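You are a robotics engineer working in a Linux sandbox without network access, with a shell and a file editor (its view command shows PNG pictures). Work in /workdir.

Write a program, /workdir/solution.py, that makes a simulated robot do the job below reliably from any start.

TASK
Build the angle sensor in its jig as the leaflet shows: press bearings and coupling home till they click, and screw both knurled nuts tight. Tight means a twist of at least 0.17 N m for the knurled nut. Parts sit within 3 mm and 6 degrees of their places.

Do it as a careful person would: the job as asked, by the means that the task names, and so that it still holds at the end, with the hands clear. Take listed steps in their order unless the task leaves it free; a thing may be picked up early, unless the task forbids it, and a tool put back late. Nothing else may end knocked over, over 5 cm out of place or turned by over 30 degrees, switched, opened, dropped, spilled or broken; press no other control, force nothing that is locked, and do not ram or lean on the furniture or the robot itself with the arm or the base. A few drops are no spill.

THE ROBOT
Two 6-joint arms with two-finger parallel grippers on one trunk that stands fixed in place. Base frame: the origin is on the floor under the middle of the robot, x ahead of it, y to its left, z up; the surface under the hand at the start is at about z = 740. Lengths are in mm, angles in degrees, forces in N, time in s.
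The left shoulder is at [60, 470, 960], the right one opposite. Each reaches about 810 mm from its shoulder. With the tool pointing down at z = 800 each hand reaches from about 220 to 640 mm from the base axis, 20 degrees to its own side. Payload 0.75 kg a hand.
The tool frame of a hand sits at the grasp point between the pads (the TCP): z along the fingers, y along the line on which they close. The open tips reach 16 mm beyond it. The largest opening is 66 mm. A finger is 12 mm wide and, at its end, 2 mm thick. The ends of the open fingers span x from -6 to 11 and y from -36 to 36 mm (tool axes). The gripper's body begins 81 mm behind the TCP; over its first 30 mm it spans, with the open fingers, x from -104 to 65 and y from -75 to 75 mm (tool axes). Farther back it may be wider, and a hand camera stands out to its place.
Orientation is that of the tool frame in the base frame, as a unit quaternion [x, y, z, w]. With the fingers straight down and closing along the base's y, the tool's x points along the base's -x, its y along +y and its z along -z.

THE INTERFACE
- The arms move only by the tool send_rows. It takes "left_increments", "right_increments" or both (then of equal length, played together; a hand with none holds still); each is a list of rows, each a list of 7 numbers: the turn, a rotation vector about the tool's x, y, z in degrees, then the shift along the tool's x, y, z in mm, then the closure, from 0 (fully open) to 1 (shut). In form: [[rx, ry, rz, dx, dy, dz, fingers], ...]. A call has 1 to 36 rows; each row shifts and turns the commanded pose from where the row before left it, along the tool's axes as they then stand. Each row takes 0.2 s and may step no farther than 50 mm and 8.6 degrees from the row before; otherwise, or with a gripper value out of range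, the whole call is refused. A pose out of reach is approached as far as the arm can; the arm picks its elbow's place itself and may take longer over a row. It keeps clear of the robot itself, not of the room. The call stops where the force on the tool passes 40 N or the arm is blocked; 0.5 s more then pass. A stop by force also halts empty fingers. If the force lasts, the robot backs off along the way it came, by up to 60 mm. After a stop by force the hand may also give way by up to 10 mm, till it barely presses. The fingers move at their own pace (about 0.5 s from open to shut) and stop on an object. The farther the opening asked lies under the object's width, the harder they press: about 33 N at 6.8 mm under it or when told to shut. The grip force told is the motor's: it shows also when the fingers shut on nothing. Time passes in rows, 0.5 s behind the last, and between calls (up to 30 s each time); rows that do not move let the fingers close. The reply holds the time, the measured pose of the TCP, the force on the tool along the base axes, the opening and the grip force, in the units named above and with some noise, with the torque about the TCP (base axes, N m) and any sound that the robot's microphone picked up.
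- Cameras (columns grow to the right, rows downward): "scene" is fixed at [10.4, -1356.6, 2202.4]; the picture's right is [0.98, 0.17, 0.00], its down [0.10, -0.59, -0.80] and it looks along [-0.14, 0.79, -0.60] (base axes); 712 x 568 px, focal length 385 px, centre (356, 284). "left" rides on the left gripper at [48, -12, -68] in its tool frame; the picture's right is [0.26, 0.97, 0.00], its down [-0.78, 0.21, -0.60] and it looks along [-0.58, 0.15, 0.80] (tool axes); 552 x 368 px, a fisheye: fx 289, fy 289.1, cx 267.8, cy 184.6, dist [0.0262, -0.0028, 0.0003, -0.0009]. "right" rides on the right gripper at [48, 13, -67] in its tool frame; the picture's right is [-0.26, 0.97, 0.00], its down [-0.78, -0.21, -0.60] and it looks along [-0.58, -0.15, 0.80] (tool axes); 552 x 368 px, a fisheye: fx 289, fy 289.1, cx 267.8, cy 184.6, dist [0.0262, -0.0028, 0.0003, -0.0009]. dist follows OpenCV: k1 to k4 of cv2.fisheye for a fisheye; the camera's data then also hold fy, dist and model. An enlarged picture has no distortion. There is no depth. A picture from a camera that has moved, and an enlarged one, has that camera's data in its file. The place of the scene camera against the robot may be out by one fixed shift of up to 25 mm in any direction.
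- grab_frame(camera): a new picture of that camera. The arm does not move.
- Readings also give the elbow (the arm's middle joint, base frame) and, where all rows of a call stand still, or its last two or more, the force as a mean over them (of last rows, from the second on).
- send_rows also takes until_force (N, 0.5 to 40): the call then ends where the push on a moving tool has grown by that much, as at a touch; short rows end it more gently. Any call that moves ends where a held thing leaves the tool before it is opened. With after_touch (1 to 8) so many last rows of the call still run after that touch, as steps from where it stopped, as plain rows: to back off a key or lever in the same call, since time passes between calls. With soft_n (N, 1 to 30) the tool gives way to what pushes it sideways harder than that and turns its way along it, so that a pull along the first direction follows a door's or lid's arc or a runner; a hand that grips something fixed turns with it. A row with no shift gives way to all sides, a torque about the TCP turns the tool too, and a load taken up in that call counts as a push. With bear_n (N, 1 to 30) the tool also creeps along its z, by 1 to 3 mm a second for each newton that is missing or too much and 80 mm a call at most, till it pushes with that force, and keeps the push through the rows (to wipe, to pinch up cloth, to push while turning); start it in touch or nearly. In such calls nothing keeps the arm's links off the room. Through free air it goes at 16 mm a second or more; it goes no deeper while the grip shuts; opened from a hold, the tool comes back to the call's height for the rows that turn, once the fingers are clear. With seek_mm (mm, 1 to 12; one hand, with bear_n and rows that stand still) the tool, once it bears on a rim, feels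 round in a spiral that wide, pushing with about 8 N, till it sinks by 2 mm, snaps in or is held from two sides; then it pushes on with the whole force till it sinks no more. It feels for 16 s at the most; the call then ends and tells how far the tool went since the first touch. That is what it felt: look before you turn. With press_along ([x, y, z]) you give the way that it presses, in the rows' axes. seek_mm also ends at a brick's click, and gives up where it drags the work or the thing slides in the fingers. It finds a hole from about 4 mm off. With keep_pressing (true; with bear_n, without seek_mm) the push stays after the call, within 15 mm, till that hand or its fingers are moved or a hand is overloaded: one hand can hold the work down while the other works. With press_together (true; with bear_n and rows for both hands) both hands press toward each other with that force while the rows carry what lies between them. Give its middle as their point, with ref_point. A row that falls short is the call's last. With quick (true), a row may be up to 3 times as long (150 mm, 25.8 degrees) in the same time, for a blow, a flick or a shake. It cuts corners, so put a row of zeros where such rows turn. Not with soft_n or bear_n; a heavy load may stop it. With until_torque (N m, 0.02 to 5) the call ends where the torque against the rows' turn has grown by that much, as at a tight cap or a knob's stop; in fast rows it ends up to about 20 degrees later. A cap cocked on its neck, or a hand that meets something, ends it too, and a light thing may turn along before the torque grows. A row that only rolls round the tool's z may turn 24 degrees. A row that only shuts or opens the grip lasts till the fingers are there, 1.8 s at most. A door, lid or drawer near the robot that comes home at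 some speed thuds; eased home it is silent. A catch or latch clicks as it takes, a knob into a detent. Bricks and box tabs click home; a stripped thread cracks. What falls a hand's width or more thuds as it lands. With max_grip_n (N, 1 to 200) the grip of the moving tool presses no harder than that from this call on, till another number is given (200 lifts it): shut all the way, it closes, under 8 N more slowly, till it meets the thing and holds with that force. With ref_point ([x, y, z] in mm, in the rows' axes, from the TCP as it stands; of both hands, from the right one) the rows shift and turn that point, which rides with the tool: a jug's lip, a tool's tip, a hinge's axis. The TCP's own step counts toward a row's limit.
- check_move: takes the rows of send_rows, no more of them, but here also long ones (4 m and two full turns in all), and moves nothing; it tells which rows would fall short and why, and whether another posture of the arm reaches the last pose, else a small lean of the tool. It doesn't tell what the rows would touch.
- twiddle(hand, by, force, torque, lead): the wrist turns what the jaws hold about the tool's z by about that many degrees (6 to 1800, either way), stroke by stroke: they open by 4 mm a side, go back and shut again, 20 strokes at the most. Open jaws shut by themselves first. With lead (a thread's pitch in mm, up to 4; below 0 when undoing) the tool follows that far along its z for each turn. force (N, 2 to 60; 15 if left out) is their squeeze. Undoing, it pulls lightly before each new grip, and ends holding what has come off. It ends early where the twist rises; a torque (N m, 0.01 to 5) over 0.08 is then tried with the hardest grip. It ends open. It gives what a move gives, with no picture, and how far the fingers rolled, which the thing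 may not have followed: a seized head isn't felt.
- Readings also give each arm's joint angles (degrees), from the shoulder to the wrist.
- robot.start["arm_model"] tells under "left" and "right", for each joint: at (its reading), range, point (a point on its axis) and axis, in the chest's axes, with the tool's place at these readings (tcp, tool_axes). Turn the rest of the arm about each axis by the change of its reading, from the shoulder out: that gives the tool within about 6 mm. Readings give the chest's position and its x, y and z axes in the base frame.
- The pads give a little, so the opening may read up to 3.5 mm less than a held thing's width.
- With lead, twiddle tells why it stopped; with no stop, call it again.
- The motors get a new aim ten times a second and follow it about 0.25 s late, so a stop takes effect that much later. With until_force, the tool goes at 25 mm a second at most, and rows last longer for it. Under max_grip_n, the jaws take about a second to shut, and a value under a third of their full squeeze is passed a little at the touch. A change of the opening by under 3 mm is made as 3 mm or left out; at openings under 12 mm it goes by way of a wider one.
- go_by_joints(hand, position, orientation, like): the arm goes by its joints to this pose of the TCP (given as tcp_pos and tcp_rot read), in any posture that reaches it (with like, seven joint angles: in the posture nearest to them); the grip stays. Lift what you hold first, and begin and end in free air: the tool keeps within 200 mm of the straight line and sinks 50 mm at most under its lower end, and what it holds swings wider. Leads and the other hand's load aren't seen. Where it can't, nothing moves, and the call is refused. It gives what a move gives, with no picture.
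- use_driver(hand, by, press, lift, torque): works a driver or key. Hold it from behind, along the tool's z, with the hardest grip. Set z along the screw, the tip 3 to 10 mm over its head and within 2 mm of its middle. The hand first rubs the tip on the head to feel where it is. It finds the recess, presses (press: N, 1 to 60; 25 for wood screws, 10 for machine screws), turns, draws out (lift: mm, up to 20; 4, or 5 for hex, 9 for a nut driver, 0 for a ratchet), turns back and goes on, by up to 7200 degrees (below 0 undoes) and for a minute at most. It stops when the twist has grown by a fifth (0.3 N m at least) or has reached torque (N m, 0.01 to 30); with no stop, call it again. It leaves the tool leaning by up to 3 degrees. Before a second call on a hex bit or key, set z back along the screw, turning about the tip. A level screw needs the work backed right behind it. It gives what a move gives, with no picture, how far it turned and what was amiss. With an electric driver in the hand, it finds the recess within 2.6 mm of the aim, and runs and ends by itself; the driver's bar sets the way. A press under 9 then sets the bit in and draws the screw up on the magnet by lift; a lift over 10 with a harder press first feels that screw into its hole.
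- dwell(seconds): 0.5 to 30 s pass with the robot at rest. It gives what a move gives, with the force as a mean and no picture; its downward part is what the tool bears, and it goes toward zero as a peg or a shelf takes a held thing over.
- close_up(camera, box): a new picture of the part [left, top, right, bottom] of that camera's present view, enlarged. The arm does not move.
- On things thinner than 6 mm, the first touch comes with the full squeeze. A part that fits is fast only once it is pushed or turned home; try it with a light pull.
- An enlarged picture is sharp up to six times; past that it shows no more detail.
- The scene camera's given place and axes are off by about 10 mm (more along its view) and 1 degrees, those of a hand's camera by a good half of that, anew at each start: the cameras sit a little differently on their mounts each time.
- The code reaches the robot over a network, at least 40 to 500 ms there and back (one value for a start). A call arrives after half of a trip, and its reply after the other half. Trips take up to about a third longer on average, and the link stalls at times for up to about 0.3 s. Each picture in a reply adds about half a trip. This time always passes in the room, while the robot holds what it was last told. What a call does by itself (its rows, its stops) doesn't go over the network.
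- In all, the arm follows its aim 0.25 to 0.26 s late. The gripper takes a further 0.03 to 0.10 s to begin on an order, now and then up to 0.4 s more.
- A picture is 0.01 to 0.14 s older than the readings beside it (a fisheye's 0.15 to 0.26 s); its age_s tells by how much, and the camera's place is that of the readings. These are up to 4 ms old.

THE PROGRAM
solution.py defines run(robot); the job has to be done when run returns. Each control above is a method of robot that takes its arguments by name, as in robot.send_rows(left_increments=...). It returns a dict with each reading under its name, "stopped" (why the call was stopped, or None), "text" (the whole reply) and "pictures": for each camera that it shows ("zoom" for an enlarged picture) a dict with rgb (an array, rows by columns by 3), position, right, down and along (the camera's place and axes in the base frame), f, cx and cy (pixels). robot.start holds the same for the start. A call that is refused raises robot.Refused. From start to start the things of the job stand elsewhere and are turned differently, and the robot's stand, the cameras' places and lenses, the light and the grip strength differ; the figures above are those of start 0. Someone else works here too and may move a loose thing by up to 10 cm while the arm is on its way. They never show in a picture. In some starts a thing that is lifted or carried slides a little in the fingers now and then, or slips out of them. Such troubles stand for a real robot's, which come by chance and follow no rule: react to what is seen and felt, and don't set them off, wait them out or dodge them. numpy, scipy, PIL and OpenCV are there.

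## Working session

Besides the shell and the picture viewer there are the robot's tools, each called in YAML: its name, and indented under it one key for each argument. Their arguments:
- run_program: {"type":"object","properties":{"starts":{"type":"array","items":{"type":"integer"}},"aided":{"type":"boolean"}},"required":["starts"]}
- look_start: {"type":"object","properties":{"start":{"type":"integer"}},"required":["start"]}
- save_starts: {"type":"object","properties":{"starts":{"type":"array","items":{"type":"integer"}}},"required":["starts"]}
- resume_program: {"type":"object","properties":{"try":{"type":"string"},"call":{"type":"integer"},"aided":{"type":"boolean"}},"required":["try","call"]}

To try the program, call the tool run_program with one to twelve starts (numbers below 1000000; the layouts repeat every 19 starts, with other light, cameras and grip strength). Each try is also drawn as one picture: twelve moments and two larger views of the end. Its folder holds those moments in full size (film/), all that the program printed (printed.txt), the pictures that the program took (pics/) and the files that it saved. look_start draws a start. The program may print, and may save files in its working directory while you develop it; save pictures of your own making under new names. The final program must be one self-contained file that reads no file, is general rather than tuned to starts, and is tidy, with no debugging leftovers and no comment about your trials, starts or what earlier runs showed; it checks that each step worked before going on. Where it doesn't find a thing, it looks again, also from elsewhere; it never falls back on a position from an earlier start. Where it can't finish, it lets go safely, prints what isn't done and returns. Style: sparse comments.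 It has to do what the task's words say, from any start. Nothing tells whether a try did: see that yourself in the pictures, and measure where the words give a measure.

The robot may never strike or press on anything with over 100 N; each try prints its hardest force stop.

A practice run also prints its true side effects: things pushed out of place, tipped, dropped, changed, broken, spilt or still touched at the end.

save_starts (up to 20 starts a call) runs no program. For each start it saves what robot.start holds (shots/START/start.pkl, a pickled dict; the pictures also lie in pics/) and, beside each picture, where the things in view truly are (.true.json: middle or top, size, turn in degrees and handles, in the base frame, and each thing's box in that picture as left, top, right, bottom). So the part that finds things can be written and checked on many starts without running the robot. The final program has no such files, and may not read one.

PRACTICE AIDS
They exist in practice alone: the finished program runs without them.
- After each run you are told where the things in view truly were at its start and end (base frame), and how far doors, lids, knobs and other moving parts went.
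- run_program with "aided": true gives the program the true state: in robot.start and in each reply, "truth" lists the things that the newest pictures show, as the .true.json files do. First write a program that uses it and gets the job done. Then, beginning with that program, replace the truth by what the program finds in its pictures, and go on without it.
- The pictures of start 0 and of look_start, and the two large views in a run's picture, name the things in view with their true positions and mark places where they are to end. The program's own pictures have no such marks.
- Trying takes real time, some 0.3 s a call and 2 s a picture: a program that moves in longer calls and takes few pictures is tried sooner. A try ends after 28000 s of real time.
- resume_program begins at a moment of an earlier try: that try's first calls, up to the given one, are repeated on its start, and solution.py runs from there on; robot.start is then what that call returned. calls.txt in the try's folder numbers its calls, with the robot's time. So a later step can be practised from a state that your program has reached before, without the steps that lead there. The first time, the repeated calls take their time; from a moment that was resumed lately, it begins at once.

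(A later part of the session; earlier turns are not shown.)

run_program:
  starts: [0,1,2,3,4,5,6,7,8,9,10,11]
  aided: true

```text
start 0: the program ran to its end; ended at 1880 s after 1043 calls; force stops 0; side effects: rs spacer0 is still touched; picture: runs/048_start0/film.png
truly, at the start (base frame, mm): red coil middle [402.0, 259.0, 759.0], turned -60.0 degrees; yellow coil middle [421.0, 349.0, 759.0], turned -60.0 degrees; blue coil middle [368.0, 318.0, 759.0], turned -60.0 degrees; red coil middle [490.0, 232.0, 759.0], turned -60.0 degrees; yellow coil middle [437.0, 201.0, 759.0], turned -60.0 degrees; blue coil middle [456.0, 291.0, 759.0], turned -60.0 degrees; sensor rotor middle [543.0, -230.0, 784.0], turned -68.0 degrees; brass collar middle [497.0, -303.0, 751.0], turned -68.0 degrees; bearing bridge middle [635.0, -268.0, 752.0], turned -68.0 degrees; white pillar middle [581.0, -323.0, 767.0], turned -68.0 degrees; white pillar middle [602.0, -373.0, 767.0], turned -68.0 degrees; knurled nut middle [517.0, -351.0, 753.0], turned -68.0 degrees; ball bearing middle [531.0, 289.0, 750.0], turned -60.0 degrees; knurled nut middle [539.0, -403.0, 753.0], turned -68.0 degrees; shaft coupling middle [475.0, -249.0, 759.0], turned -68.0 degrees; rotor parts holder middle [565.0, -297.0, 748.0], turned -68.0 degrees
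truly, at the end (base frame, mm): red coil middle [542.0, -7.0, 776.0], turned -124.0 degrees; yellow coil middle [481.0, -1.0, 778.0], turned 55.0 degrees; blue coil middle [510.0, -22.0, 776.0], turned -129.0 degrees; red coil middle [485.0, 33.0, 799.0], turned -127.0 degrees; yellow coil middle [482.0, 57.0, 781.0], turned -84.0 degrees; blue coil middle [440.0, 278.0, 759.0], turned 168.0 degrees; sensor rotor middle [514.0, 13.0, 802.0], turned 58.0 degrees; brass collar middle [514.0, 12.0, 801.0], turned -109.0 degrees; bearing bridge middle [634.0, -268.0, 752.0], turned -68.0 degrees; white pillar middle [546.0, 68.0, 856.0], turned 6.0 degrees; white pillar middle [602.0, -373.0, 767.0], turned -68.0 degrees; ball bearing middle [513.0, 15.0, 769.0], turned 30.0 degrees; knurled nut middle [517.0, -351.0, 753.0], turned -68.0 degrees; ball bearing middle [531.0, 289.0, 750.0], turned -60.0 degrees; knurled nut middle [538.0, -403.0, 753.0], turned -68.0 degrees; shaft coupling middle [475.0, -249.0, 759.0], turned -68.0 degrees
EXC , line 1700, in run
    j.persist(j.busy, j.withdraw)
    ~~~~~~~~~^^^^^^^^^^^^^^^^^^^^
  File "solution.py", line 1451, in persist
    return action(hand, *args)
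  File "solution.py", line 1642, in withdraw
    self.unload(hand)
    ~~~~~~~~~~~^^^^^^
  File "solution.py", line 1636, in unload
    self.put_down(hand, part)
    ~~~~~~~~~~~~~^^^^^^^^^^^^
  File "solution.py", line 1296, in put_down
    rests = self.rests(hand, part)
  File "solution.py", line 1220, in rests
    raise Lost('there is no room to put down the %s' % part.kind)
<run_path>.Lost: there is no room to put down the pillar

calls 1043 real 2949 cpu 544

start 1: the program ran to its end; ended at 1042 s after 643 calls; force stops 0; side effects: none; picture: runs/048_start1/film.png
truly, at the start (base frame, mm): red coil middle [403.0, 236.0, 759.0], turned -88.0 degrees; yellow coil middle [463.0, 306.0, 759.0], turned -88.0 degrees; blue coil middle [401.0, 304.0, 759.0], turned -88.0 degrees; red coil middle [467.0, 170.0, 759.0], turned -88.0 degrees; yellow coil middle [405.0, 168.0, 759.0], turned -88.0 degrees; blue coil middle [465.0, 238.0, 759.0], turned -88.0 degrees; sensor rotor middle [519.0, -235.0, 784.0], turned -88.0 degrees; brass collar middle [451.0, -288.0, 751.0], turned -88.0 degrees; bearing bridge middle [591.0, -302.0, 752.0], turned -88.0 degrees; white pillar middle [523.0, -335.0, 767.0], turned -88.0 degrees; white pillar middle [525.0, -390.0, 767.0], turned -88.0 degrees; ball bearing middle [527.0, 280.0, 750.0], turned -88.0 degrees; knurled nut middle [453.0, -340.0, 753.0], turned -88.0 degrees; ball bearing middle [530.0, 200.0, 750.0], turned -88.0 degrees; knurled nut middle [455.0, -396.0, 753.0], turned -88.0 degrees; shaft coupling middle [448.0, -230.0, 759.0], turned -88.0 degrees
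truly, at the end (base frame, mm): red coil middle [558.0, -31.0, 773.0], turned -15.0 degrees; yellow coil middle [504.0, 0.0, 773.0], turned 4.0 degrees; blue coil middle [523.0, -31.0, 773.0], turned -161.0 degrees; red coil middle [523.0, 32.0, 773.0], turned -24.0 degrees; sensor rotor middle [541.0, 0.0, 797.0], turned -11.0 degrees; bearing bridge middle [541.0, 1.0, 808.0], turned -90.0 degrees; white pillar middle [541.0, -63.0, 781.0], turned 37.0 degrees; white pillar middle [541.0, 65.0, 781.0], turned -117.0 degrees; knurled nut middle [540.0, -64.0, 823.0], turned -6.0 degrees; ball bearing middle [541.0, 1.0, 815.0], turned -155.0 degrees; knurled nut middle [540.0, 64.0, 823.0], turned 25.0 degrees; shaft coupling middle [541.0, 1.0, 835.0], turned 10.0 degrees; coil holder middle [461.0, 238.0, 743.0], turned -88.0 degrees; rotor parts holder middle [515.0, -305.0, 748.0], turned -88.0 degrees; stator plate middle [540.0, 0.0, 784.0], turned -90.0 degrees
calls 643 real 1319 cpu 141

start 2: the program ran to its end; ended at 772 s after 387 calls; force stops 0; side effects: none; picture: runs/048_start2/film.png
truly, at the start (base frame, mm): red coil middle [522.0, 279.0, 759.0], turned -87.0 degrees; yellow coil middle [581.0, 350.0, 759.0], turned -87.0 degrees; blue coil middle [519.0, 347.0, 759.0], turned -87.0 degrees; red coil middle [588.0, 214.0, 759.0], turned -87.0 degrees; yellow coil middle [526.0, 211.0, 759.0], turned -87.0 degrees; blue coil middle [584.0, 282.0, 759.0], turned -87.0 degrees; sensor rotor middle [485.0, -217.0, 784.0], turned -76.0 degrees; brass collar middle [430.0, -283.0, 751.0], turned -76.0 degrees; bearing bridge middle [570.0, -268.0, 752.0], turned -76.0 degrees; white pillar middle [510.0, -314.0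, 767.0], turned -76.0 degrees; white pillar middle [523.0, -368.0, 767.0], turned -76.0 degrees; ball bearing middle [646.0, 325.0, 750.0], turned -87.0 degrees; knurled nut middle [442.0, -333.0, 753.0], turned -76.0 degrees; ball bearing middle [650.0, 246.0, 750.0], turned -87.0 degrees; knurled nut middle [456.0, -387.0, 753.0], turned -76.0 degrees; shaft coupling middle [416.0, -226.0, 759.0], turned -76.0 degrees
truly, at the end (base frame, mm): red coil middle [558.0, -32.0, 773.0], turned -152.0 degrees; yellow coil middle [504.0, -1.0, 773.0], turned -163.0 degrees; blue coil middle [522.0, -31.0, 773.0], turned -66.0 degrees; red coil middle [522.0, 31.0, 773.0], turned -117.0 degrees; yellow coil middle [577.0, 0.0, 773.0], turned -139.0 degrees; blue coil middle [559.0, 31.0, 773.0], turned 175.0 degrees; sensor rotor middle [286.0, -319.0, 760.0], turned 116.0 degrees; brass collar middle [429.0, -283.0, 751.0], turned -76.0 degrees; bearing bridge middle [570.0, -268.0, 752.0], turned -76.0 degrees; white pillar middle [509.0, -315.0, 767.0], turned -76.0 degrees; white pillar middle [523.0, -368.0, 767.0], turned -76.0 degrees; ball bearing middle [540.0, 0.0, 765.0], turned -125.0 degrees; knurled nut middle [442.0, -334.0, 753.0], turned -76.0 degrees; ball bearing middle [650.0, 246.0, 750.0], turned -87.0 degrees; knurled nut middle [455.0, -388.0, 753.0], turned -76.0 degrees; shaft coupling middle [415.0, -227.0, 759.0], turned -76.0 degrees
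EXC                         orientation=Rot.from_matrix(T[:3, :3]).as_quat().tolist()))
                                      ^^^^^^^^^^^^^^^^^^^^^^^^^^^^^^^^^^^^^^^^^^^^^^^^^^^^^^^^^^
  File "solution.py", line 871, in call
    t = time.time(); r = f(**kw); s.log.append((name, kw, s.slim(r), {'real': time.time() - t})); return r
                         ~^^^^^^
    return self._answer()
           ~~~~~~~~~~~~^^
Refused: it found no way there; nothing moved

calls 386 real 1749 cpu 366

start 3: the program ran to its end; ended at 597 s after 310 calls; force stops 0; side effects: none; picture: runs/048_start3/film.png
truly, at the start (base frame, mm): red coil middle [553.0, 330.0, 759.0], turned -123.0 degrees; yellow coil middle [642.0, 353.0, 759.0], turned -123.0 degrees; blue coil middle [590.0, 387.0, 759.0], turned -123.0 degrees; red coil middle [568.0, 239.0, 759.0], turned -123.0 degrees; yellow coil middle [516.0, 273.0, 759.0], turned -123.0 degrees; blue coil middle [605.0, 296.0, 759.0], turned -123.0 degrees; sensor rotor middle [503.0, -208.0, 784.0], turned -90.0 degrees; brass collar middle [433.0, -257.0, 751.0], turned -90.0 degrees; bearing bridge middle [572.0, -278.0, 752.0], turned -90.0 degrees; white pillar middle [502.0, -308.0, 767.0], turned -90.0 degrees; white pillar middle [502.0, -363.0, 767.0], turned -90.0 degrees; ball bearing middle [681.0, 295.0, 750.0], turned -123.0 degrees; knurled nut middle [432.0, -309.0, 753.0], turned -90.0 degrees; ball bearing middle [637.0, 228.0, 750.0], turned -123.0 degrees; knurled nut middle [432.0, -365.0, 753.0], turned -90.0 degrees; shaft coupling middle [433.0, -199.0, 759.0], turned -90.0 degrees
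truly, at the end (base frame, mm): 
calls 310 real 540 cpu 47

start 4: the program ran to its end; ended at 1576 s after 728 calls; force stops 0; side effects: none; picture: runs/048_start4/film.png
truly, at the start (base frame, mm): red coil middle [567.0, 269.0, 759.0], turned -78.0 degrees; yellow coil middle [615.0, 348.0, 759.0], turned -78.0 degrees; blue coil middle [554.0, 335.0, 759.0], turned -78.0 degrees; red coil middle [642.0, 215.0, 759.0], turned -78.0 degrees; yellow coil middle [581.0, 202.0, 759.0], turned -78.0 degrees; blue coil middle [628.0, 281.0, 759.0], turned -78.0 degrees; sensor rotor middle [595.0, -228.0, 784.0], turned -114.0 degrees; brass collar middle [511.0, -246.0, 751.0], turned -114.0 degrees; bearing bridge middle [631.0, -320.0, 752.0], turned -114.0 degrees; white pillar middle [555.0, -320.0, 767.0], turned -114.0 degrees; white pillar middle [533.0, -370.0, 767.0], turned -114.0 degrees; ball bearing middle [683.0, 333.0, 750.0], turned -78.0 degrees; knurled nut middle [490.0, -293.0, 753.0], turned -114.0 degrees; ball bearing middle [699.0, 255.0, 750.0], turned -78.0 degrees; knurled nut middle [467.0, -344.0, 753.0], turned -114.0 degrees; shaft coupling middle [534.0, -192.0, 759.0], turned -114.0 degrees
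truly, at the end (base frame, mm): red coil middle [557.0, -31.0, 773.0], turned -145.0 degrees; blue coil middle [521.0, -31.0, 773.0], turned -165.0 degrees; red coil middle [521.0, 31.0, 773.0], turned -126.0 degrees; yellow coil middle [503.0, 1.0, 773.0], turned -25.0 degrees; blue coil middle [558.0, 31.0, 773.0], turned -109.0 degrees; sensor rotor middle [540.0, 0.0, 797.0], turned -150.0 degrees; bearing bridge middle [540.0, 0.0, 808.0], turned -90.0 degrees; white pillar middle [540.0, -64.0, 781.0], turned 43.0 degrees; white pillar middle [540.0, 64.0, 781.0], turned -27.0 degrees; knurled nut middle [540.0, -64.0, 823.0], turned -75.0 degrees; ball bearing middle [540.0, 0.0, 815.0], turned -105.0 degrees; shaft coupling middle [540.0, 0.0, 835.0], turned -73.0 degrees; rotor parts holder middle [562.0, -290.0, 748.0], turned -114.0 degrees; coil holder middle [624.0, 280.0, 743.0], turned -78.0 degrees; stator plate middle [540.0, 0.0, 784.0], turned -90.0 degrees
calls 728 real 2281 cpu 369

start 5: the program ran to its end; ended at 1846 s after 832 calls; force stops 0; side effects: none; picture: runs/048_start5/film.png
truly, at the start (base frame, mm): red coil middle [564.0, 271.0, 759.0], turned -72.0 degrees; yellow coil middle [601.0, 355.0, 759.0], turned -72.0 degrees; blue coil middle [542.0, 336.0, 759.0], turned -72.0 degrees; red coil middle [644.0, 226.0, 759.0], turned -72.0 degrees; yellow coil middle [585.0, 207.0, 759.0], turned -72.0 degrees; blue coil middle [623.0, 290.0, 759.0], turned -72.0 degrees; sensor rotor middle [527.0, -212.0, 784.0], turned -105.0 degrees; brass collar middle [446.0, -242.0, 751.0], turned -105.0 degrees; bearing bridge middle [576.0, -298.0, 752.0], turned -105.0 degrees; white pillar middle [500.0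, -309.0, 767.0], turned -105.0 degrees; white pillar middle [486.0, -362.0, 767.0], turned -105.0 degrees; ball bearing middle [671.0, 348.0, 750.0], turned -72.0 degrees; knurled nut middle [432.0, -292.0, 753.0], turned -105.0 degrees; ball bearing middle [696.0, 272.0, 750.0], turned -72.0 degrees; knurled nut middle [418.0, -346.0, 753.0], turned -105.0 degrees; shaft coupling middle [461.0, -186.0, 759.0], turned -105.0 degrees
truly, at the end (base frame, mm): red coil middle [558.0, -31.0, 773.0], turned -126.0 degrees; blue coil middle [522.0, -31.0, 773.0], turned -56.0 degrees; red coil middle [522.0, 31.0, 773.0], turned 75.0 degrees; yellow coil middle [504.0, 0.0, 773.0], turned -105.0 degrees; blue coil middle [558.0, 32.0, 773.0], turned 103.0 degrees; sensor rotor middle [540.0, 0.0, 797.0], turned -78.0 degrees; bearing bridge middle [540.0, 0.0, 808.0], turned -90.0 degrees; white pillar middle [540.0, -64.0, 781.0], turned 160.0 degrees; white pillar middle [540.0, 64.0, 781.0], turned -38.0 degrees; ball bearing middle [540.0, 0.0, 765.0], turned -49.0 degrees; ball bearing middle [540.0, 0.0, 815.0], turned -94.0 degrees; knurled nut middle [540.0, 64.0, 823.0], turned -29.0 degrees; shaft coupling middle [540.0, 0.0, 835.0], turned -23.0 degrees; rotor parts holder middle [503.0, -279.0, 748.0], turned -105.0 degrees; coil holder middle [619.0, 289.0, 743.0], turned -72.0 degrees; stator plate middle [540.0, 0.0, 784.0], turned -90.0 degrees
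calls 832 real 3151 cpu 679

start 6: the program ran to its end; ended at 1760 s after 799 calls; force stops 1, the hardest at 40 N; side effects: none; picture: runs/048_start6/film.png
truly, at the start (base frame, mm): red coil middle [485.0, 265.0, 759.0], turned -103.0 degrees; yellow coil middle [561.0, 316.0, 759.0], turned -103.0 degrees; red coil middle [530.0, 184.0, 759.0], turned -103.0 degrees; yellow coil middle [469.0, 198.0, 759.0], turned -103.0 degrees; blue coil middle [545.0, 250.0, 759.0], turned -103.0 degrees; sensor rotor middle [617.0, -213.0, 784.0], turned -103.0 degrees; brass collar middle [538.0, -245.0, 751.0], turned -103.0 degrees; bearing bridge middle [669.0, -297.0, 752.0], turned -103.0 degrees; white pillar middle [594.0, -310.0, 767.0], turned -103.0 degrees; white pillar middle [582.0, -363.0, 767.0], turned -103.0 degrees; ball bearing middle [617.0, 274.0, 750.0], turned -103.0 degrees; knurled nut middle [526.0, -296.0, 753.0], turned -103.0 degrees; ball bearing middle [598.0, 196.0, 750.0], turned -103.0 degrees; knurled nut middle [513.0, -350.0, 753.0], turned -103.0 degrees; shaft coupling middle [551.0, -189.0, 759.0], turned -103.0 degrees; rotor parts holder middle [596.0, -280.0, 748.0], turned -103.0 degrees
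truly, at the end (base frame, mm): red coil middle [558.0, -31.0, 773.0], turned -42.0 degrees; yellow coil middle [504.0, 0.0, 773.0], turned -61.0 degrees; blue coil middle [522.0, -31.0, 773.0], turned -69.0 degrees; red coil middle [523.0, 31.0, 773.0], turned -137.0 degrees; blue coil middle [559.0, 31.0, 773.0], turned 158.0 degrees; sensor rotor middle [541.0, 0.0, 797.0], turned -134.0 degrees; bearing bridge middle [541.0, 0.0, 808.0], turned -90.0 degrees; white pillar middle [541.0, -64.0, 781.0], turned -99.0 degrees; white pillar middle [541.0, 64.0, 781.0], turned -26.0 degrees; ball bearing middle [540.0, 0.0, 765.0], turned -85.0 degrees; knurled nut middle [540.0, -64.0, 823.0], turned 173.0 degrees; ball bearing middle [541.0, 0.0, 815.0], turned -97.0 degrees; knurled nut middle [540.0, 64.0, 823.0], turned -1.0 degrees; shaft coupling middle [541.0, 0.0, 835.0], turned -128.0 degrees; coil holder middle [542.0, 251.0, 743.0], turned -103.0 degrees; rotor parts holder middle [596.0, -280.0, 748.0], turned -103.0 degrees
calls 799 real 2898 cpu 624

start 7: the program ran to its end; ended at 1441 s after 570 calls; force stops 0; side effects: rs coil5 is still touched; picture: runs/048_start7/film.png
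truly, at the start (base frame, mm): red coil middle [540.0, 289.0, 759.0], turned -69.0 degrees; yellow coil middle [573.0, 375.0, 759.0], turned -69.0 degrees; blue coil middle [516.0, 353.0, 759.0], turned -69.0 degrees; red coil middle [623.0, 248.0, 759.0], turned -69.0 degrees; yellow coil middle [565.0, 226.0, 759.0], turned -69.0 degrees; blue coil middle [598.0, 312.0, 759.0], turned -69.0 degrees; sensor rotor middle [485.0, -206.0, 784.0], turned -73.0 degrees; brass collar middle [433.0, -275.0, 751.0], turned -73.0 degrees; bearing bridge middle [573.0, -252.0, 752.0], turned -73.0 degrees; white pillar middle [515.0, -301.0, 767.0], turned -73.0 degrees; white pillar middle [531.0, -354.0, 767.0], turned -73.0 degrees; ball bearing middle [643.0, 372.0, 750.0], turned -69.0 degrees; knurled nut middle [449.0, -324.0, 753.0], turned -73.0 degrees; ball bearing middle [672.0, 298.0, 750.0], turned -69.0 degrees; knurled nut middle [466.0, -378.0, 753.0], turned -73.0 degrees; shaft coupling middle [416.0, -219.0, 759.0], turned -73.0 degrees
truly, at the end (base frame, mm): red coil middle [558.0, -31.0, 773.0], turned -137.0 degrees; yellow coil middle [576.0, 0.0, 773.0], turned -144.0 degrees; blue coil middle [522.0, -31.0, 773.0], turned 54.0 degrees; red coil middle [521.0, 31.0, 773.0], turned -54.0 degrees; yellow coil middle [504.0, -1.0, 773.0], turned -20.0 degrees; sensor rotor middle [540.0, 0.0, 797.0], turned 11.0 degrees; brass collar middle [539.0, 0.0, 796.0], turned -130.0 degrees; bearing bridge middle [573.0, -252.0, 752.0], turned -73.0 degrees; white pillar middle [515.0, -301.0, 767.0], turned -73.0 degrees; white pillar middle [540.0, 63.0, 781.0], turned -153.0 degrees; ball bearing middle [540.0, 0.0, 765.0], turned -60.0 degrees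; knurled nut middle [449.0, -324.0, 753.0], turned -73.0 degrees; ball bearing middle [672.0, 298.0, 750.0], turned -69.0 degrees; knurled nut middle [466.0, -378.0, 753.0], turned -73.0 degrees; shaft coupling middle [416.0, -219.0, 759.0], turned -73.0 degrees; rotor parts holder middle [501.0, -274.0, 748.0], turned -73.0 degrees
calls 570 real 2513 cpu 531

start 8: the program ran to its end; ended at 906 s after 578 calls; force stops 0; side effects: none; picture: runs/048_start8/film.png
truly, at the start (base frame, mm): red coil middle [409.0, 304.0, 759.0], turned -103.0 degrees; blue coil middle [424.0, 370.0, 759.0], turned -103.0 degrees; red coil middle [454.0, 224.0, 759.0], turned -103.0 degrees; yellow coil middle [394.0, 237.0, 759.0], turned -103.0 degrees; sensor rotor middle [596.0, -246.0, 784.0], turned -92.0 degrees; brass collar middle [524.0, -293.0, 751.0], turned -92.0 degrees; bearing bridge middle [663.0, -318.0, 752.0], turned -92.0 degrees; white pillar middle [592.0, -345.0, 767.0], turned -92.0 degrees; white pillar middle [590.0, -400.0, 767.0], turned -92.0 degrees; knurled nut middle [522.0, -345.0, 753.0], turned -92.0 degrees; ball bearing middle [523.0, 237.0, 750.0], turned -103.0 degrees; knurled nut middle [520.0, -401.0, 753.0], turned -92.0 degrees; shaft coupling middle [526.0, -235.0, 759.0], turned -92.0 degrees; rotor parts holder middle [588.0, -315.0, 748.0], turned -92.0 degrees; stator plate middle [540.0, 0.0, 784.0], turned -90.0 degrees; coil holder middle [466.0, 291.0, 743.0], turned -103.0 degrees
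truly, at the end (base frame, mm): yellow coil middle [504.0, -1.0, 773.0], turned -30.0 degrees; blue coil middle [522.0, -32.0, 773.0], turned -26.0 degrees; red coil middle [522.0, 31.0, 773.0], turned -30.0 degrees; sensor rotor middle [540.0, 0.0, 797.0], turned -30.0 degrees; bearing bridge middle [540.0, 0.0, 808.0], turned -90.0 degrees; white pillar middle [540.0, 64.0, 781.0], turned -167.0 degrees; knurled nut middle [540.0, -64.0, 823.0], turned -86.0 degrees; ball bearing middle [540.0, 0.0, 815.0], turned -50.0 degrees; knurled nut middle [540.0, 64.0, 823.0], turned -99.0 degrees; shaft coupling middle [540.0, 0.0, 836.0], turned -115.0 degrees; coil holder middle [466.0, 291.0, 743.0], turned -103.0 degrees; rotor parts holder middle [588.0, -315.0, 748.0], turned -92.0 degrees; stator plate middle [540.0, 0.0, 784.0], turned -90.0 degrees
calls 578 real 1115 cpu 97

start 9: the program ran to its end; ended at 1534 s after 804 calls; force stops 0; side effects: none; picture: runs/048_start9/film.png
truly, at the start (base frame, mm): red coil middle [449.0, 269.0, 759.0], turned -100.0 degrees; yellow coil middle [522.0, 325.0, 759.0], turned -100.0 degrees; blue coil middle [461.0, 336.0, 759.0], turned -100.0 degrees; red coil middle [498.0, 191.0, 759.0], turned -100.0 degrees; yellow coil middle [437.0, 202.0, 759.0], turned -100.0 degrees; blue coil middle [510.0, 258.0, 759.0], turned -100.0 degrees; sensor rotor middle [610.0, -222.0, 784.0], turned -80.0 degrees; brass collar middle [549.0, -284.0, 751.0], turned -80.0 degrees; bearing bridge middle [691.0, -279.0, 752.0], turned -80.0 degrees; white pillar middle [627.0, -321.0, 767.0], turned -80.0 degrees; white pillar middle [636.0, -375.0, 767.0], turned -80.0 degrees; ball bearing middle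 [580.0, 286.0, 750.0], turned -100.0 degrees; knurled nut middle [558.0, -335.0, 753.0], turned -80.0 degrees; ball bearing middle [566.0, 207.0, 750.0], turned -100.0 degrees; knurled nut middle [568.0, -390.0, 753.0], turned -80.0 degrees; shaft coupling middle [540.0, -226.0, 759.0], turned -80.0 degrees
truly, at the end (base frame, mm): red coil middle [557.0, -32.0, 773.0], turned -147.0 degrees; yellow coil middle [504.0, -1.0, 773.0], turned -36.0 degrees; blue coil middle [522.0, -31.0, 773.0], turned -55.0 degrees; red coil middle [522.0, 31.0, 773.0], turned 15.0 degrees; blue coil middle [558.0, 31.0, 773.0], turned -96.0 degrees; sensor rotor middle [540.0, -1.0, 797.0], turned -66.0 degrees; bearing bridge middle [540.0, -1.0, 808.0], turned -90.0 degrees; white pillar middle [540.0, -65.0, 781.0], turned 120.0 degrees; white pillar middle [541.0, 64.0, 781.0], turned -88.0 degrees; ball bearing middle [540.0, 0.0, 765.0], turned -155.0 degrees; knurled nut middle [540.0, -64.0, 823.0], turned -30.0 degrees; ball bearing middle [540.0, -1.0, 815.0], turned -61.0 degrees; knurled nut middle [540.0, 64.0, 823.0], turned 111.0 degrees; shaft coupling middle [540.0, -1.0, 835.0], turned -30.0 degrees; coil holder middle [506.0, 259.0, 743.0], turned -100.0 degrees; rotor parts holder middle [617.0, -293.0, 748.0], turned -80.0 degrees
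calls 804 real 2757 cpu 550

start 10: the program ran to its end; ended at 1583 s after 766 calls; force stops 0; side effects: none; picture: runs/048_start10/film.png
truly, at the start (base frame, mm): red coil middle [414.0, 261.0, 759.0], turned -101.0 degrees; blue coil middle [427.0, 328.0, 759.0], turned -101.0 degrees; red coil middle [462.0, 183.0, 759.0], turned -101.0 degrees; yellow coil middle [401.0, 195.0, 759.0], turned -101.0 degrees; sensor rotor middle [509.0, -234.0, 784.0], turned -99.0 degrees; brass collar middle [432.0, -273.0, 751.0], turned -99.0 degrees; bearing bridge middle [567.0, -314.0, 752.0], turned -99.0 degrees; white pillar middle [493.0, -333.0, 767.0], turned -99.0 degrees; white pillar middle [485.0, -387.0, 767.0], turned -99.0 degrees; ball bearing middle [545.0, 277.0, 750.0], turned -101.0 degrees; knurled nut middle [424.0, -324.0, 753.0], turned -99.0 degrees; ball bearing middle [530.0, 199.0, 750.0], turned -101.0 degrees; knurled nut middle [415.0, -379.0, 753.0], turned -99.0 degrees; shaft coupling middle [441.0, -215.0, 759.0], turned -99.0 degrees; rotor parts holder middle [493.0, -303.0, 748.0], turned -99.0 degrees; stator plate middle [540.0, 0.0, 784.0], turned -90.0 degrees
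truly, at the end (base frame, mm): yellow coil middle [504.0, 0.0, 773.0], turned -29.0 degrees; blue coil middle [522.0, -31.0, 773.0], turned -27.0 degrees; red coil middle [522.0, 31.0, 773.0], turned -14.0 degrees; sensor rotor middle [540.0, 0.0, 797.0], turned -103.0 degrees; bearing bridge middle [541.0, -1.0, 808.0], turned -90.0 degrees; white pillar middle [540.0, -64.0, 781.0], turned 26.0 degrees; white pillar middle [540.0, 63.0, 781.0], turned -58.0 degrees; knurled nut middle [540.0, -64.0, 823.0], turned -37.0 degrees; ball bearing middle [541.0, -1.0, 815.0], turned -93.0 degrees; knurled nut middle [540.0, 64.0, 823.0], turned -140.0 degrees; shaft coupling middle [541.0, -1.0, 835.0], turned -162.0 degrees; coil holder middle [471.0, 251.0, 743.0], turned -101.0 degrees; rotor parts holder middle [493.0, -302.0, 748.0], turned -99.0 degrees; stator plate middle [540.0, 0.0, 784.0], turned -90.0 degrees
calls 766 real 2740 cpu 595

start 11: the program ran to its end; ended at 2769 s after 1030 calls; force stops 0; side effects: none; picture: runs/048_start11/film.png
truly, at the start (base frame, mm): red coil middle [522.0, 325.0, 759.0], turned -98.0 degrees; yellow coil middle [594.0, 384.0, 759.0], turned -98.0 degrees; blue coil middle [532.0, 393.0, 759.0], turned -98.0 degrees; red coil middle [574.0, 249.0, 759.0], turned -98.0 degrees; yellow coil middle [512.0, 258.0, 759.0], turned -98.0 degrees; blue coil middle [584.0, 316.0, 759.0], turned -98.0 degrees; sensor rotor middle [647.0, -213.0, 784.0], turned -102.0 degrees; brass collar middle [568.0, -248.0, 751.0], turned -102.0 degrees; bearing bridge middle [701.0, -296.0, 752.0], turned -102.0 degrees; white pillar middle [626.0, -311.0, 767.0], turned -102.0 degrees; white pillar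 middle [615.0, -365.0, 767.0], turned -102.0 degrees; ball bearing middle [653.0, 346.0, 750.0], turned -98.0 degrees; knurled nut middle [557.0, -299.0, 753.0], turned -102.0 degrees; ball bearing middle [641.0, 267.0, 750.0], turned -98.0 degrees; knurled nut middle [546.0, -354.0, 753.0], turned -102.0 degrees; shaft coupling middle [580.0, -191.0, 759.0], turned -102.0 degrees
truly, at the end (base frame, mm): red coil middle [559.0, -32.0, 773.0], turned -48.0 degrees; yellow coil middle [504.0, -1.0, 773.0], turned -31.0 degrees; blue coil middle [522.0, -32.0, 773.0], turned -64.0 degrees; red coil middle [522.0, 31.0, 773.0], turned -60.0 degrees; blue coil middle [558.0, 31.0, 773.0], turned -108.0 degrees; sensor rotor middle [540.0, 0.0, 797.0], turned -168.0 degrees; bearing bridge middle [540.0, 0.0, 808.0], turned -89.0 degrees; white pillar middle [540.0, -64.0, 781.0], turned 162.0 degrees; white pillar middle [540.0, 63.0, 781.0], turned -27.0 degrees; ball bearing middle [540.0, 0.0, 765.0], turned -75.0 degrees; knurled nut middle [556.0, -209.0, 753.0], turned -80.0 degrees; ball bearing middle [540.0, 0.0, 815.0], turned -161.0 degrees; knurled nut middle [540.0, 64.0, 823.0], turned -119.0 degrees; shaft coupling middle [582.0, -195.0, 759.0], turned -95.0 degrees; coil holder middle [580.0, 317.0, 743.0], turned -98.0 degrees; rotor parts holder middle [627.0, -295.0, 748.0], turned -103.0 degrees
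calls 1030 real 4430 cpu 1686
```

```bash
cd /workdir; for s in 0 1 2 3 4 5 6 7 8 9 10 11; do echo "== $s"; grep 'Once more\|ALL DONE\|SABOTAGE\|LOST' runs/048_start$s/out.txt | grep -v 'since sabotage' | sed 's/Once more, since //; s/SABOTAGE \([a-z]*\) .*/*\1*/; s/stopped in row [0-9]* ([a-z ]*)://; s/; the commanded.*//; s/(the readings.*//' | uniq -c | sed 's/^ *1 //; s/^ *//' | tr '\n' ';'; echo; done
```

```text
== 0
the coil is not where it was;2 *coil*;LOST yellow coil there is no way to take the coil;12 the coil lay awkwardly;LOST blue coil it went wrong too often;the held thing left the tool;the coil does not sit right;*knock*;3 the plate does not look as it should;the rotor is out of its bearing;*pillar*;9 the plate does not look as it should;the arm was blocked;the plate does not look as it should;LOST pillar it went wrong too often;
== 1
*bearing*;2 *coil*;*pillar*;*knock*;ALL DONE;
== 2
the coil is not where it was;3 *coil*;*rotor*;the held thing left the tool;the rotor lay awkwardly;the arm fell short;
== 3
*bearing*;12 the bearing has not clicked;LOST first bearing it went wrong too often;
== 4
the held thing left the tool;*coil*;the held thing left the tool;*collar*;*pillar*;2 *nut*;the held thing left the tool;the nut is not where it was;ALL DONE;
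== 5
the bearing is not where it was;3 *coil*;*rotor*;*collar*;*knock*;*pillar*;the plate does not look as it should;*bridge*;*bearing*;*nut*;the nut lay awkwardly;*nut*;the coupling is not where it was;ALL DONE;
== 6
the held thing left the tool;*rotor*;*collar*;*bridge*;*nut*;the nut lay awkwardly;the held thing left the tool;the nut lay awkwardly;the nut is not where it was;*nut*;*coupling*;the force on the tool passed its limit at 40 N ;ALL DONE;
== 7
the held thing left the tool;*coil*;LOST blue coil the coil cannot be found;*rotor*;*pillar*;2 the pillar is not where it was;LOST pillar the pillar cannot be found;
== 8
*pillar*;ALL DONE;
== 9
*coil*;the held thing left the tool;*coil*;*rotor*;*knock*;the plate does not look as it should;*pillar*;the plate does not look as it should;*nut*;the nut lay awkwardly;*nut*;the nut lay awkwardly;the coupling is not where it was;*coupling*;ALL DONE;
== 10
*bearing*;2  the held thing left the tool;*rotor*;*collar*;*pillar*;the pillar lay awkwardly;*nut*;*coupling*;ALL DONE;
== 11
the held thing left the tool;2 *coil*;*rotor*;the fingers missed the rotor;2 the rotor is not where it was;the fingers missed the rotor;the collar is not where it was;*knock*;the pillar is not where it was;*pillar*;the held thing left the tool;*bridge*;the held thing left the tool;2 *nut*;LOST nut the nut cannot be found;the coupling is not where it was;*coupling*;LOST coupling the coupling cannot be found;
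```

```bash
cd /workdir && awk '/MOUNT nut/{n++} n>=2' runs/048_start11/out.txt | cut -c1-190 | head -70; awk '/MOUNT nut/{n++} n>=2' runs/048_start11/out.txt | grep 'found\|TROUBLE\|LOST' | cut -c1-200
```

```text
== MOUNT nut None 1417.9 769
plan nut 13.09 [ 559.   -310.56  747.1 ] [ 0.42 -0.27 -0.86]
  sight kit tray share 0.77 odd 1.7 [ 0.07  0.37  0.26  0.07 -0.05  0.16] [0.15 0.17 0.12 0.08 0.09 0.09]
  examine 0.70 [-0.16  2.13 -0.03  0.    0.   -0.  ]
  sight kit tray share 0.56 odd 1.2 [-0.1   0.05  0.07  0.11  0.06 -0.03] [0.14 0.17 0.13 0.08 0.08 0.08]
  examine 0.68 [ 0.1  -0.11 -0.03  0.01  0.01 -0.01]
  down t 1521.4 miss [ 0.56 -0.01  0.14  0.03 -0.21  0.06] F [-2.4 -2.   1.3] gap 39.3 0.1  []
  shut t 1522.8 miss [ 0.68 -0.55  0.43 -0.08 -0.32 -0.1 ] F [-1.25 -1.15 -0.03] gap 23.2 32.7  []
  load share 0.70 [ 0.02 -0.15  0.23 -0.17  0.53 -0.  ] proof 42.7 42.7
  seat merit 9.31
SABOTAGE nut 8 [ 561.51 -197.35  885.  ]
Once more, since sabotage
TROUBLE [('nut', 'missing')] 1531.5 [ 557.22 -151.61  885.16] 0.0 [('knurled nut', [566.0, -213.0, 753.0], 0, -73.0), ('knurled nut', [540.0, 64.0, 823.0], 0, -119.0)]
CHECKPOINT t784 call 784
  sight kit tray share 0.70 odd 1.8 [ 0.35 -0.07  0.03 -0.05 -0.05  0.12] [0.13 0.17 0.23 0.09 0.08 0.07]
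  sight plate share 0.54 odd 1.2 [-0.41  0.18  0.34  0.04  0.03 -0.09] [0.37 0.34 0.38 0.09 0.09 0.22]
found nut 0 False 787
  sight kit tray share 0.55 odd 2.6 [ 0.82 -0.02  0.11  0.01 -0.12  0.06] [0.17 0.15 0.22 0.09 0.09 0.08]
  sight plate share 0.49 odd 0.0 [ 0.08  0.03  0.    0.   -0.    0.01] [0.18 0.26 0.36 0.09 0.1  0.15]
found nut 0 False 790
  sight kit tray share 0.58 odd 0.5 [-0.26  0.02 -0.02  0.01  0.04  0.09] [0.2  0.14 0.2  0.09 0.08 0.09]
  sight plate share 0.56 odd 0.1 [ 0.08 -0.03 -0.11 -0.01 -0.01 -0.01] [0.41 0.31 0.37 0.09 0.1  0.17]
found nut 0 False 793
  sight kit tray share 0.60 odd 0.7 [ 0.17 -0.17 -0.14 -0.   -0.04  0.03] [0.21 0.13 0.18 0.08 0.09 0.08]
  sight plate share 0.59 odd 0.9 [ 0.34  0.09  0.17  0.02  0.02 -0.05] [0.12 0.22 0.22 0.07 0.09 0.11]
found nut 0 False 796
  sight kit tray share 0.61 odd 1.7 [ 0.49  0.31  0.03  0.03 -0.05  0.11] [0.13 0.14 0.19 0.08 0.08 0.07]
  sight plate share 0.54 odd 0.3 [-0.09  0.05  0.17  0.02  0.01  0.  ] [0.18 0.24 0.31 0.08 0.09 0.1 ]
found nut 0 False 799
  sight kit tray share 0.45 odd 0.8 [-0.46 -0.45  0.01 -0.04  0.01 -0.08] [0.25 0.21 0.36 0.11 0.09 0.1 ]
  sight plate share 0.57 odd 0.3 [ 0.12 -0.06  0.03  0.02  0.02 -0.03] [0.16 0.15 0.25 0.09 0.1  0.09]
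  option share 0.45 like 0.00 old 0.40 False [592.46 -95.74 761.17] [-0.08 -0.99 -0.07]
found nut 0 False 802
  sight kit tray share 0.59 odd 0.3 [ 0.03 -0.06  0.13 -0.04 -0.03  0.05] [0.22 0.27 0.26 0.09 0.09 0.09]
  sight plate share 0.00 odd 0.0 [0. 0. 0. 0. 0. 0.] [0.58 0.29 0.56 0.11 0.1  0.13]
found nut 0 False 805
  sight kit tray share 0.65 odd 0.0 [ 0.06  0.08  0.01  0.01 -0.02  0.02] [0.21 0.2  0.26 0.09 0.09 0.08]
  sight plate share 0.57 odd 0.5 [ 0.26  0.05  0.15  0.03 -0.   -0.03] [0.24 0.19 0.26 0.08 0.1  0.1 ]
found nut 0 False 808
  sight kit tray share 0.67 odd 3.3 [0.06 0.82 0.14 0.14 0.01 0.13] [0.13 0.13 0.24 0.08 0.08 0.07]
  sight plate share 0.00 odd 0.0 [0. 0. 0. 0. 0. 0.] [0.47 0.23 0.57 0.1  0.1  0.11]
found nut 0 False 811
  sight kit tray share 0.61 odd 1.3 [ 0.37 -0.23 -0.06 -0.08 -0.01  0.02] [0.13 0.15 0.2  0.09 0.08 0.07]
  sight plate share 0.55 odd 0.4 [-0.12  0.04  0.25  0.03  0.02  0.01] [0.21 0.22 0.32 0.08 0.09 0.09]
found nut 0 False 814
  sight kit tray share 0.77 odd 0.7 [-0.37  0.16  0.01  0.04  0.08  0.06] [0.22 0.17 0.23 0.08 0.09 0.1 ]
  sight plate share 0.35 odd 0.2 [-0.    0.03  0.22  0.03  0.01  0.  ] [0.64 0.32 0.49 0.09 0.11 0.13]
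found nut 0 False 817
  sight kit tray share 0.78 odd 0.1 [-0.12  0.02 -0.01 -0.    0.02 -0.  ] [0.26 0.17 0.29 0.09 0.09 0.1 ]
  sight plate share 0.61 odd 2.0 [ 0.57  0.05 -0.45 -0.04 -0.03 -0.05] [0.17 0.25 0.27 0.08 0.1  0.09]
found nut 0 False 820
  sight kit tray share 0.61 odd 1.4 [-0.23  0.24 -0.3   0.07  0.06  0.04] [0.21 0.13 0.18 0.07 0.08 0.08]
  sight plate share 0.61 odd 0.6 [-0.13  0.02  0.13  0.    0.07  0.01] [0.14 0.21 0.22 0.07 0.08 0.08]
found nut 0 False 823
  sight kit tray share 0.59 odd 0.3 [ 0.09  0.02 -0.03 -0.02  0.03  0.07] [0.39 0.13 0.37 0.11 0.1  0.1 ]
  sight plate share 0.64 odd 1.5 [ 0.31 -0.06  0.08  0.04  0.04  0.01] [0.11 0.16 0.16 0.08 0.08 0.07]
found nut 0 False 826
  sight kit tray share 0.44 odd 1.1 [ 0.22 -0.47  0.36 -0.11 -0.07 -0.01] [0.21 0.22 0.31 0.1  0.09 0.1 ]
  sight plate share 0.53 odd 0.2 [ 0.1  -0.05 -0.11 -0.01 -0.01 -0.01] [0.16 0.17 0.29 0.09 0.09 0.08]
found nut 0 False 829
  sight kit tray share 0.46 odd 0.7 [-0.22 -0.35  0.02 -0.06  0.05  0.  ] [0.33 0.18 0.4  0.12 0.1  0.09]
  sight plate share 0.62 odd 1.4 [ 0.06 -0.16  0.22  0.04 -0.02  0.03] [0.13 0.09 0.16 0.08 0.1  0.07]
  option share 0.40 like 0.00 old 0.12 False [529.93 -72.23 824.02] [ 0.03 -1.   -0.03]
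found nut 0 False 832
  sight kit tray share 0.65 odd 0.5 [ 0.1   0.41  0.14  0.09 -0.02  0.03] [0.24 0.22 0.27 0.09 0.09 0.08]
  sight plate share 0.56 odd 0.1 [ 0.05 -0.03 -0.05  0.    0.01 -0.01] [0.24 0.19 0.22 0.07 0.09 0.07]
found nut 0 False 835
  sight kit tray share 0.51 odd 0.3 [ 0.01 -0.31  0.25 -0.05 -0.02 -0.  ] [0.33 0.22 0.39 0.12 0.09 0.08]
  sight plate share 0.57 odd 0.6 [ 0.13 -0.17  0.08  0.02 -0.02 -0.02] [0.21 0.14 0.21 0.08 0.09 0.08]
found nut 0 False 838
TROUBLE [('nut', 'missing')] 1531.5 [ 557.22 -151.61  885.16] 0.0 [('knurled nut', [566.0, -213.0, 753.0], 0, -73.0), ('knurled nut', [540.0, 64.0, 823.0], 0, -119.0)]
found nut 0 False 787
found nut 0 False 790
found nut 0 False 793
found nut 0 False 796
found nut 0 False 799
found nut 0 False 802
found nut 0 False 805
found nut 0 False 808
found nut 0 False 811
found nut 0 False 814
found nut 0 False 817
found nut 0 False 820
found nut 0 False 823
found nut 0 False 826
found nut 0 False 829
found nut 0 False 832
found nut 0 False 835
found nut 0 False 838
found nut 0.4058642095442774 (array([ 573.27, -210.82,  760.56]), array([-0.89, -0.45,  0.1 ])) 841
found nut 0 False 844
found nut 0 False 847
found nut 0 False 850
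found nut 0.3414559376855564 (array([ 573.39, -215.46,  759.36]), array([-1.  , -0.01,  0.01])) 853
found nut 0 False 856
found nut 0 False 859
found nut 0 False 862
found nut 0 False 865
found nut 0 False 868
LOST nut the nut cannot be found
TROUBLE [('nut', 'missing')] 1965.5 [ 606.23 -307.88  897.36] 66.0 [('knurled nut', [566.0, -213.0, 753.0], 0, -73.0), ('knurled nut', [540.0, 64.0, 823.0], 0, -119.0)]
TROUBLE [('coupling', 'missing')] 1973.8 [ 579.54 -202.67  809.91] 38.0 [('shaft coupling', [587.0, -197.0, 759.0], 0, -95.0)]
found coupling 0.6051747112281132 (array([ 590.28, -197.35,  747.58]), array([-0.03, -0.01,  1.  ])) 876
TROUBLE [('coupling', 'missing')] 2021.2 [ 566.93 -115.83  878.75] 0.0 [('shaft coupling', [582.0, -195.0, 759.0], 0, -95.0)]
found coupling 0.325559942745703 (array([ 584.78, -194.46,  747.39]), array([-0.03, -0.  ,  1.  ])) 898
found coupling 0.2971613798209379 (array([ 626.65, -228.49,  761.79]), array([ 0.99, -0.  ,  0.15])) 901
found coupling 0.34226907431846365 (array([ 627.47, -218.54,  761.35]), array([ 0.86, -0.48,  0.16])) 904
found coupling 0.31851592525242 (array([ 584.9 , -194.17,  747.56]), array([-0.03, -0.02,  1.  ])) 907
found coupling 0.33648345954269676 (array([ 584.55, -193.92,  747.99]), array([-0.01, -0.04,  1.  ])) 910
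found coupling 0.3195852851931873 (array([ 584.78, -194.11,  747.31]), array([-0.02, -0.01,  1.  ])) 913
found coupling 0.31194830641332527 (array([536.64, -18.25, 813.94]), array([ 0.02, -0.04,  1.  ])) 916
found coupling 0.41151099136569225 (array([ 550.67, -203.07,  773.38]), array([-0.03, -0.01, -1.  ])) 919
found coupling 0.3120908269509188 (array([ 585.28, -194.42,  747.74]), array([-0.03,  0.01,  1.  ])) 922
found coupling 0.4396069522115713 (array([ 634.66, -225.72,  774.97]), array([-0.03, -0.04, -1.  ])) 925
found coupling 0.33725936820229213 (array([ 634.21, -219.4 ,  772.9 ]), array([ 0.03, -0.01, -1.  ])) 928
found coupling 0.30817456122671155 (array([ 584.77, -193.99,  747.45]), array([-0.01, -0.02,  1.  ])) 931
found coupling 0.44666019764272746 (array([ 551.32, -210.13,  772.91]), array([ 0.02, -0.03, -1.  ])) 934
found coupling 0.32565662352201274 (array([ 585.01, -194.34,  747.82]), array([-0.06,  0.  ,  1.  ])) 937
found coupling 0.46434893618163886 (array([ 550.26, -205.98,  773.19]), array([ 0.03,  0.01, -1.  ])) 940
found coupling 0.3278825232893222 (array([ 584.76, -194.11,  747.56]), array([-0.04,  0.  ,  1.  ])) 943
found coupling 0.4333023025554352 (array([ 555.8 , -213.72,  773.19]), array([-0.01, -0.03, -1.  ])) 946
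found coupling 0.44436168829872696 (array([ 634.19, -230.14,  773.54]), array([ 0.03,  0.03, -1.  ])) 949
found coupling 0.3313011005880716 (array([ 627.25, -225.32,  761.74]), array([ 0.98, -0.16,  0.15])) 952
found coupling 0.32468742540612855 (array([ 584.58, -193.85,  747.6 ]), array([-0.01, -0.02,  1.  ])) 955
found coupling 0 False 958
found coupling 0 False 961
found coupling 0 False 964
found coupling 0 False 967
found coupling 0.31555926472966495 (array([ 587.36, -194.94,  745.11]), array([-0.04,  0.01,  1.  ])) 970
found coupling 0.4865717619194453 (array([ 635.26, -225.27,  774.43]), array([-0.03,  0.04, -1.  ])) 973
found coupling 0.31099568079488166 (array([474.48, 224.65, 767.87]), array([ 0.01, -0.01, -1.  ])) 976
found coupling 0 False 979
found coupling 0.40437238748216253 (array([ 548.03, -202.68,  774.52]), array([-0.01,  0.01, -1.  ])) 982
found coupling 0.464037046735075 (array([ 634.62, -225.75,  775.3 ]), array([-0.05,  0.01, -1.  ])) 985
found coupling 0.2130906372907117 (array([ 588.28, -195.24,  745.18]), array([-0.03,  0.02,  1.  ])) 988
found coupling 0.388290981739319 (array([ 551.71, -209.54,  749.84]), array([-0.06, -0.  ,  1.  ])) 991
found coupling 0.4435122098653295 (array([ 634.14, -225.95,  776.26]), array([-0.06, -0.  , -1.  ])) 994
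found coupling 0 False 997
found coupling 0.3726836844966752 (array([ 560.78, -207.55,  759.43]), array([0.86, 0.5 , 0.06])) 1000
found coupling 0.3880933613838441 (array([520.82, -73.15, 821.97]), array([ 0.99, -0.01,  0.16])) 1003
found coupling 0.2753835314964212 (array([ 577.31, -197.14,  758.54]), array([-0.87, -0.5 ,  0.02])) 1006
found coupling 0.35931665648460304 (array([ 555.55, -218.21,  773.14]), array([-0.03, -0.01, -1.  ])) 1009
found coupling 0.38044026735866276 (array([479.96, -77.39, 772.37]), array([ 0.96,  0.21, -0.17])) 1012
found coupling 0.32122778122197554 (array([ 554.04, -214.07,  773.04]), array([-0.03,  0.02, -1.  ])) 1015
found coupling 0.29954113693645495 (array([477.62, -77.65, 772.8 ]), array([ 1.  ,  0.09, -0.03])) 1018
found coupling 0 False 1021
found coupling 0.3101974791994218 (array([ 584.29, -193.53,  747.87]), array([-0.  , -0.02,  1.  ])) 1024
found coupling 0.4468152230234203 (array([ 553.32, -210.07,  773.53]), array([-0.05, -0.03, -1.  ])) 1027
LOST coupling the coupling cannot be found
TROUBLE [('coupling', 'missing')] 2764.2 [ 517.49 -239.24  898.56] 66.0 [('shaft coupling', [582.0, -195.0, 759.0], 0, -95.0)]
```

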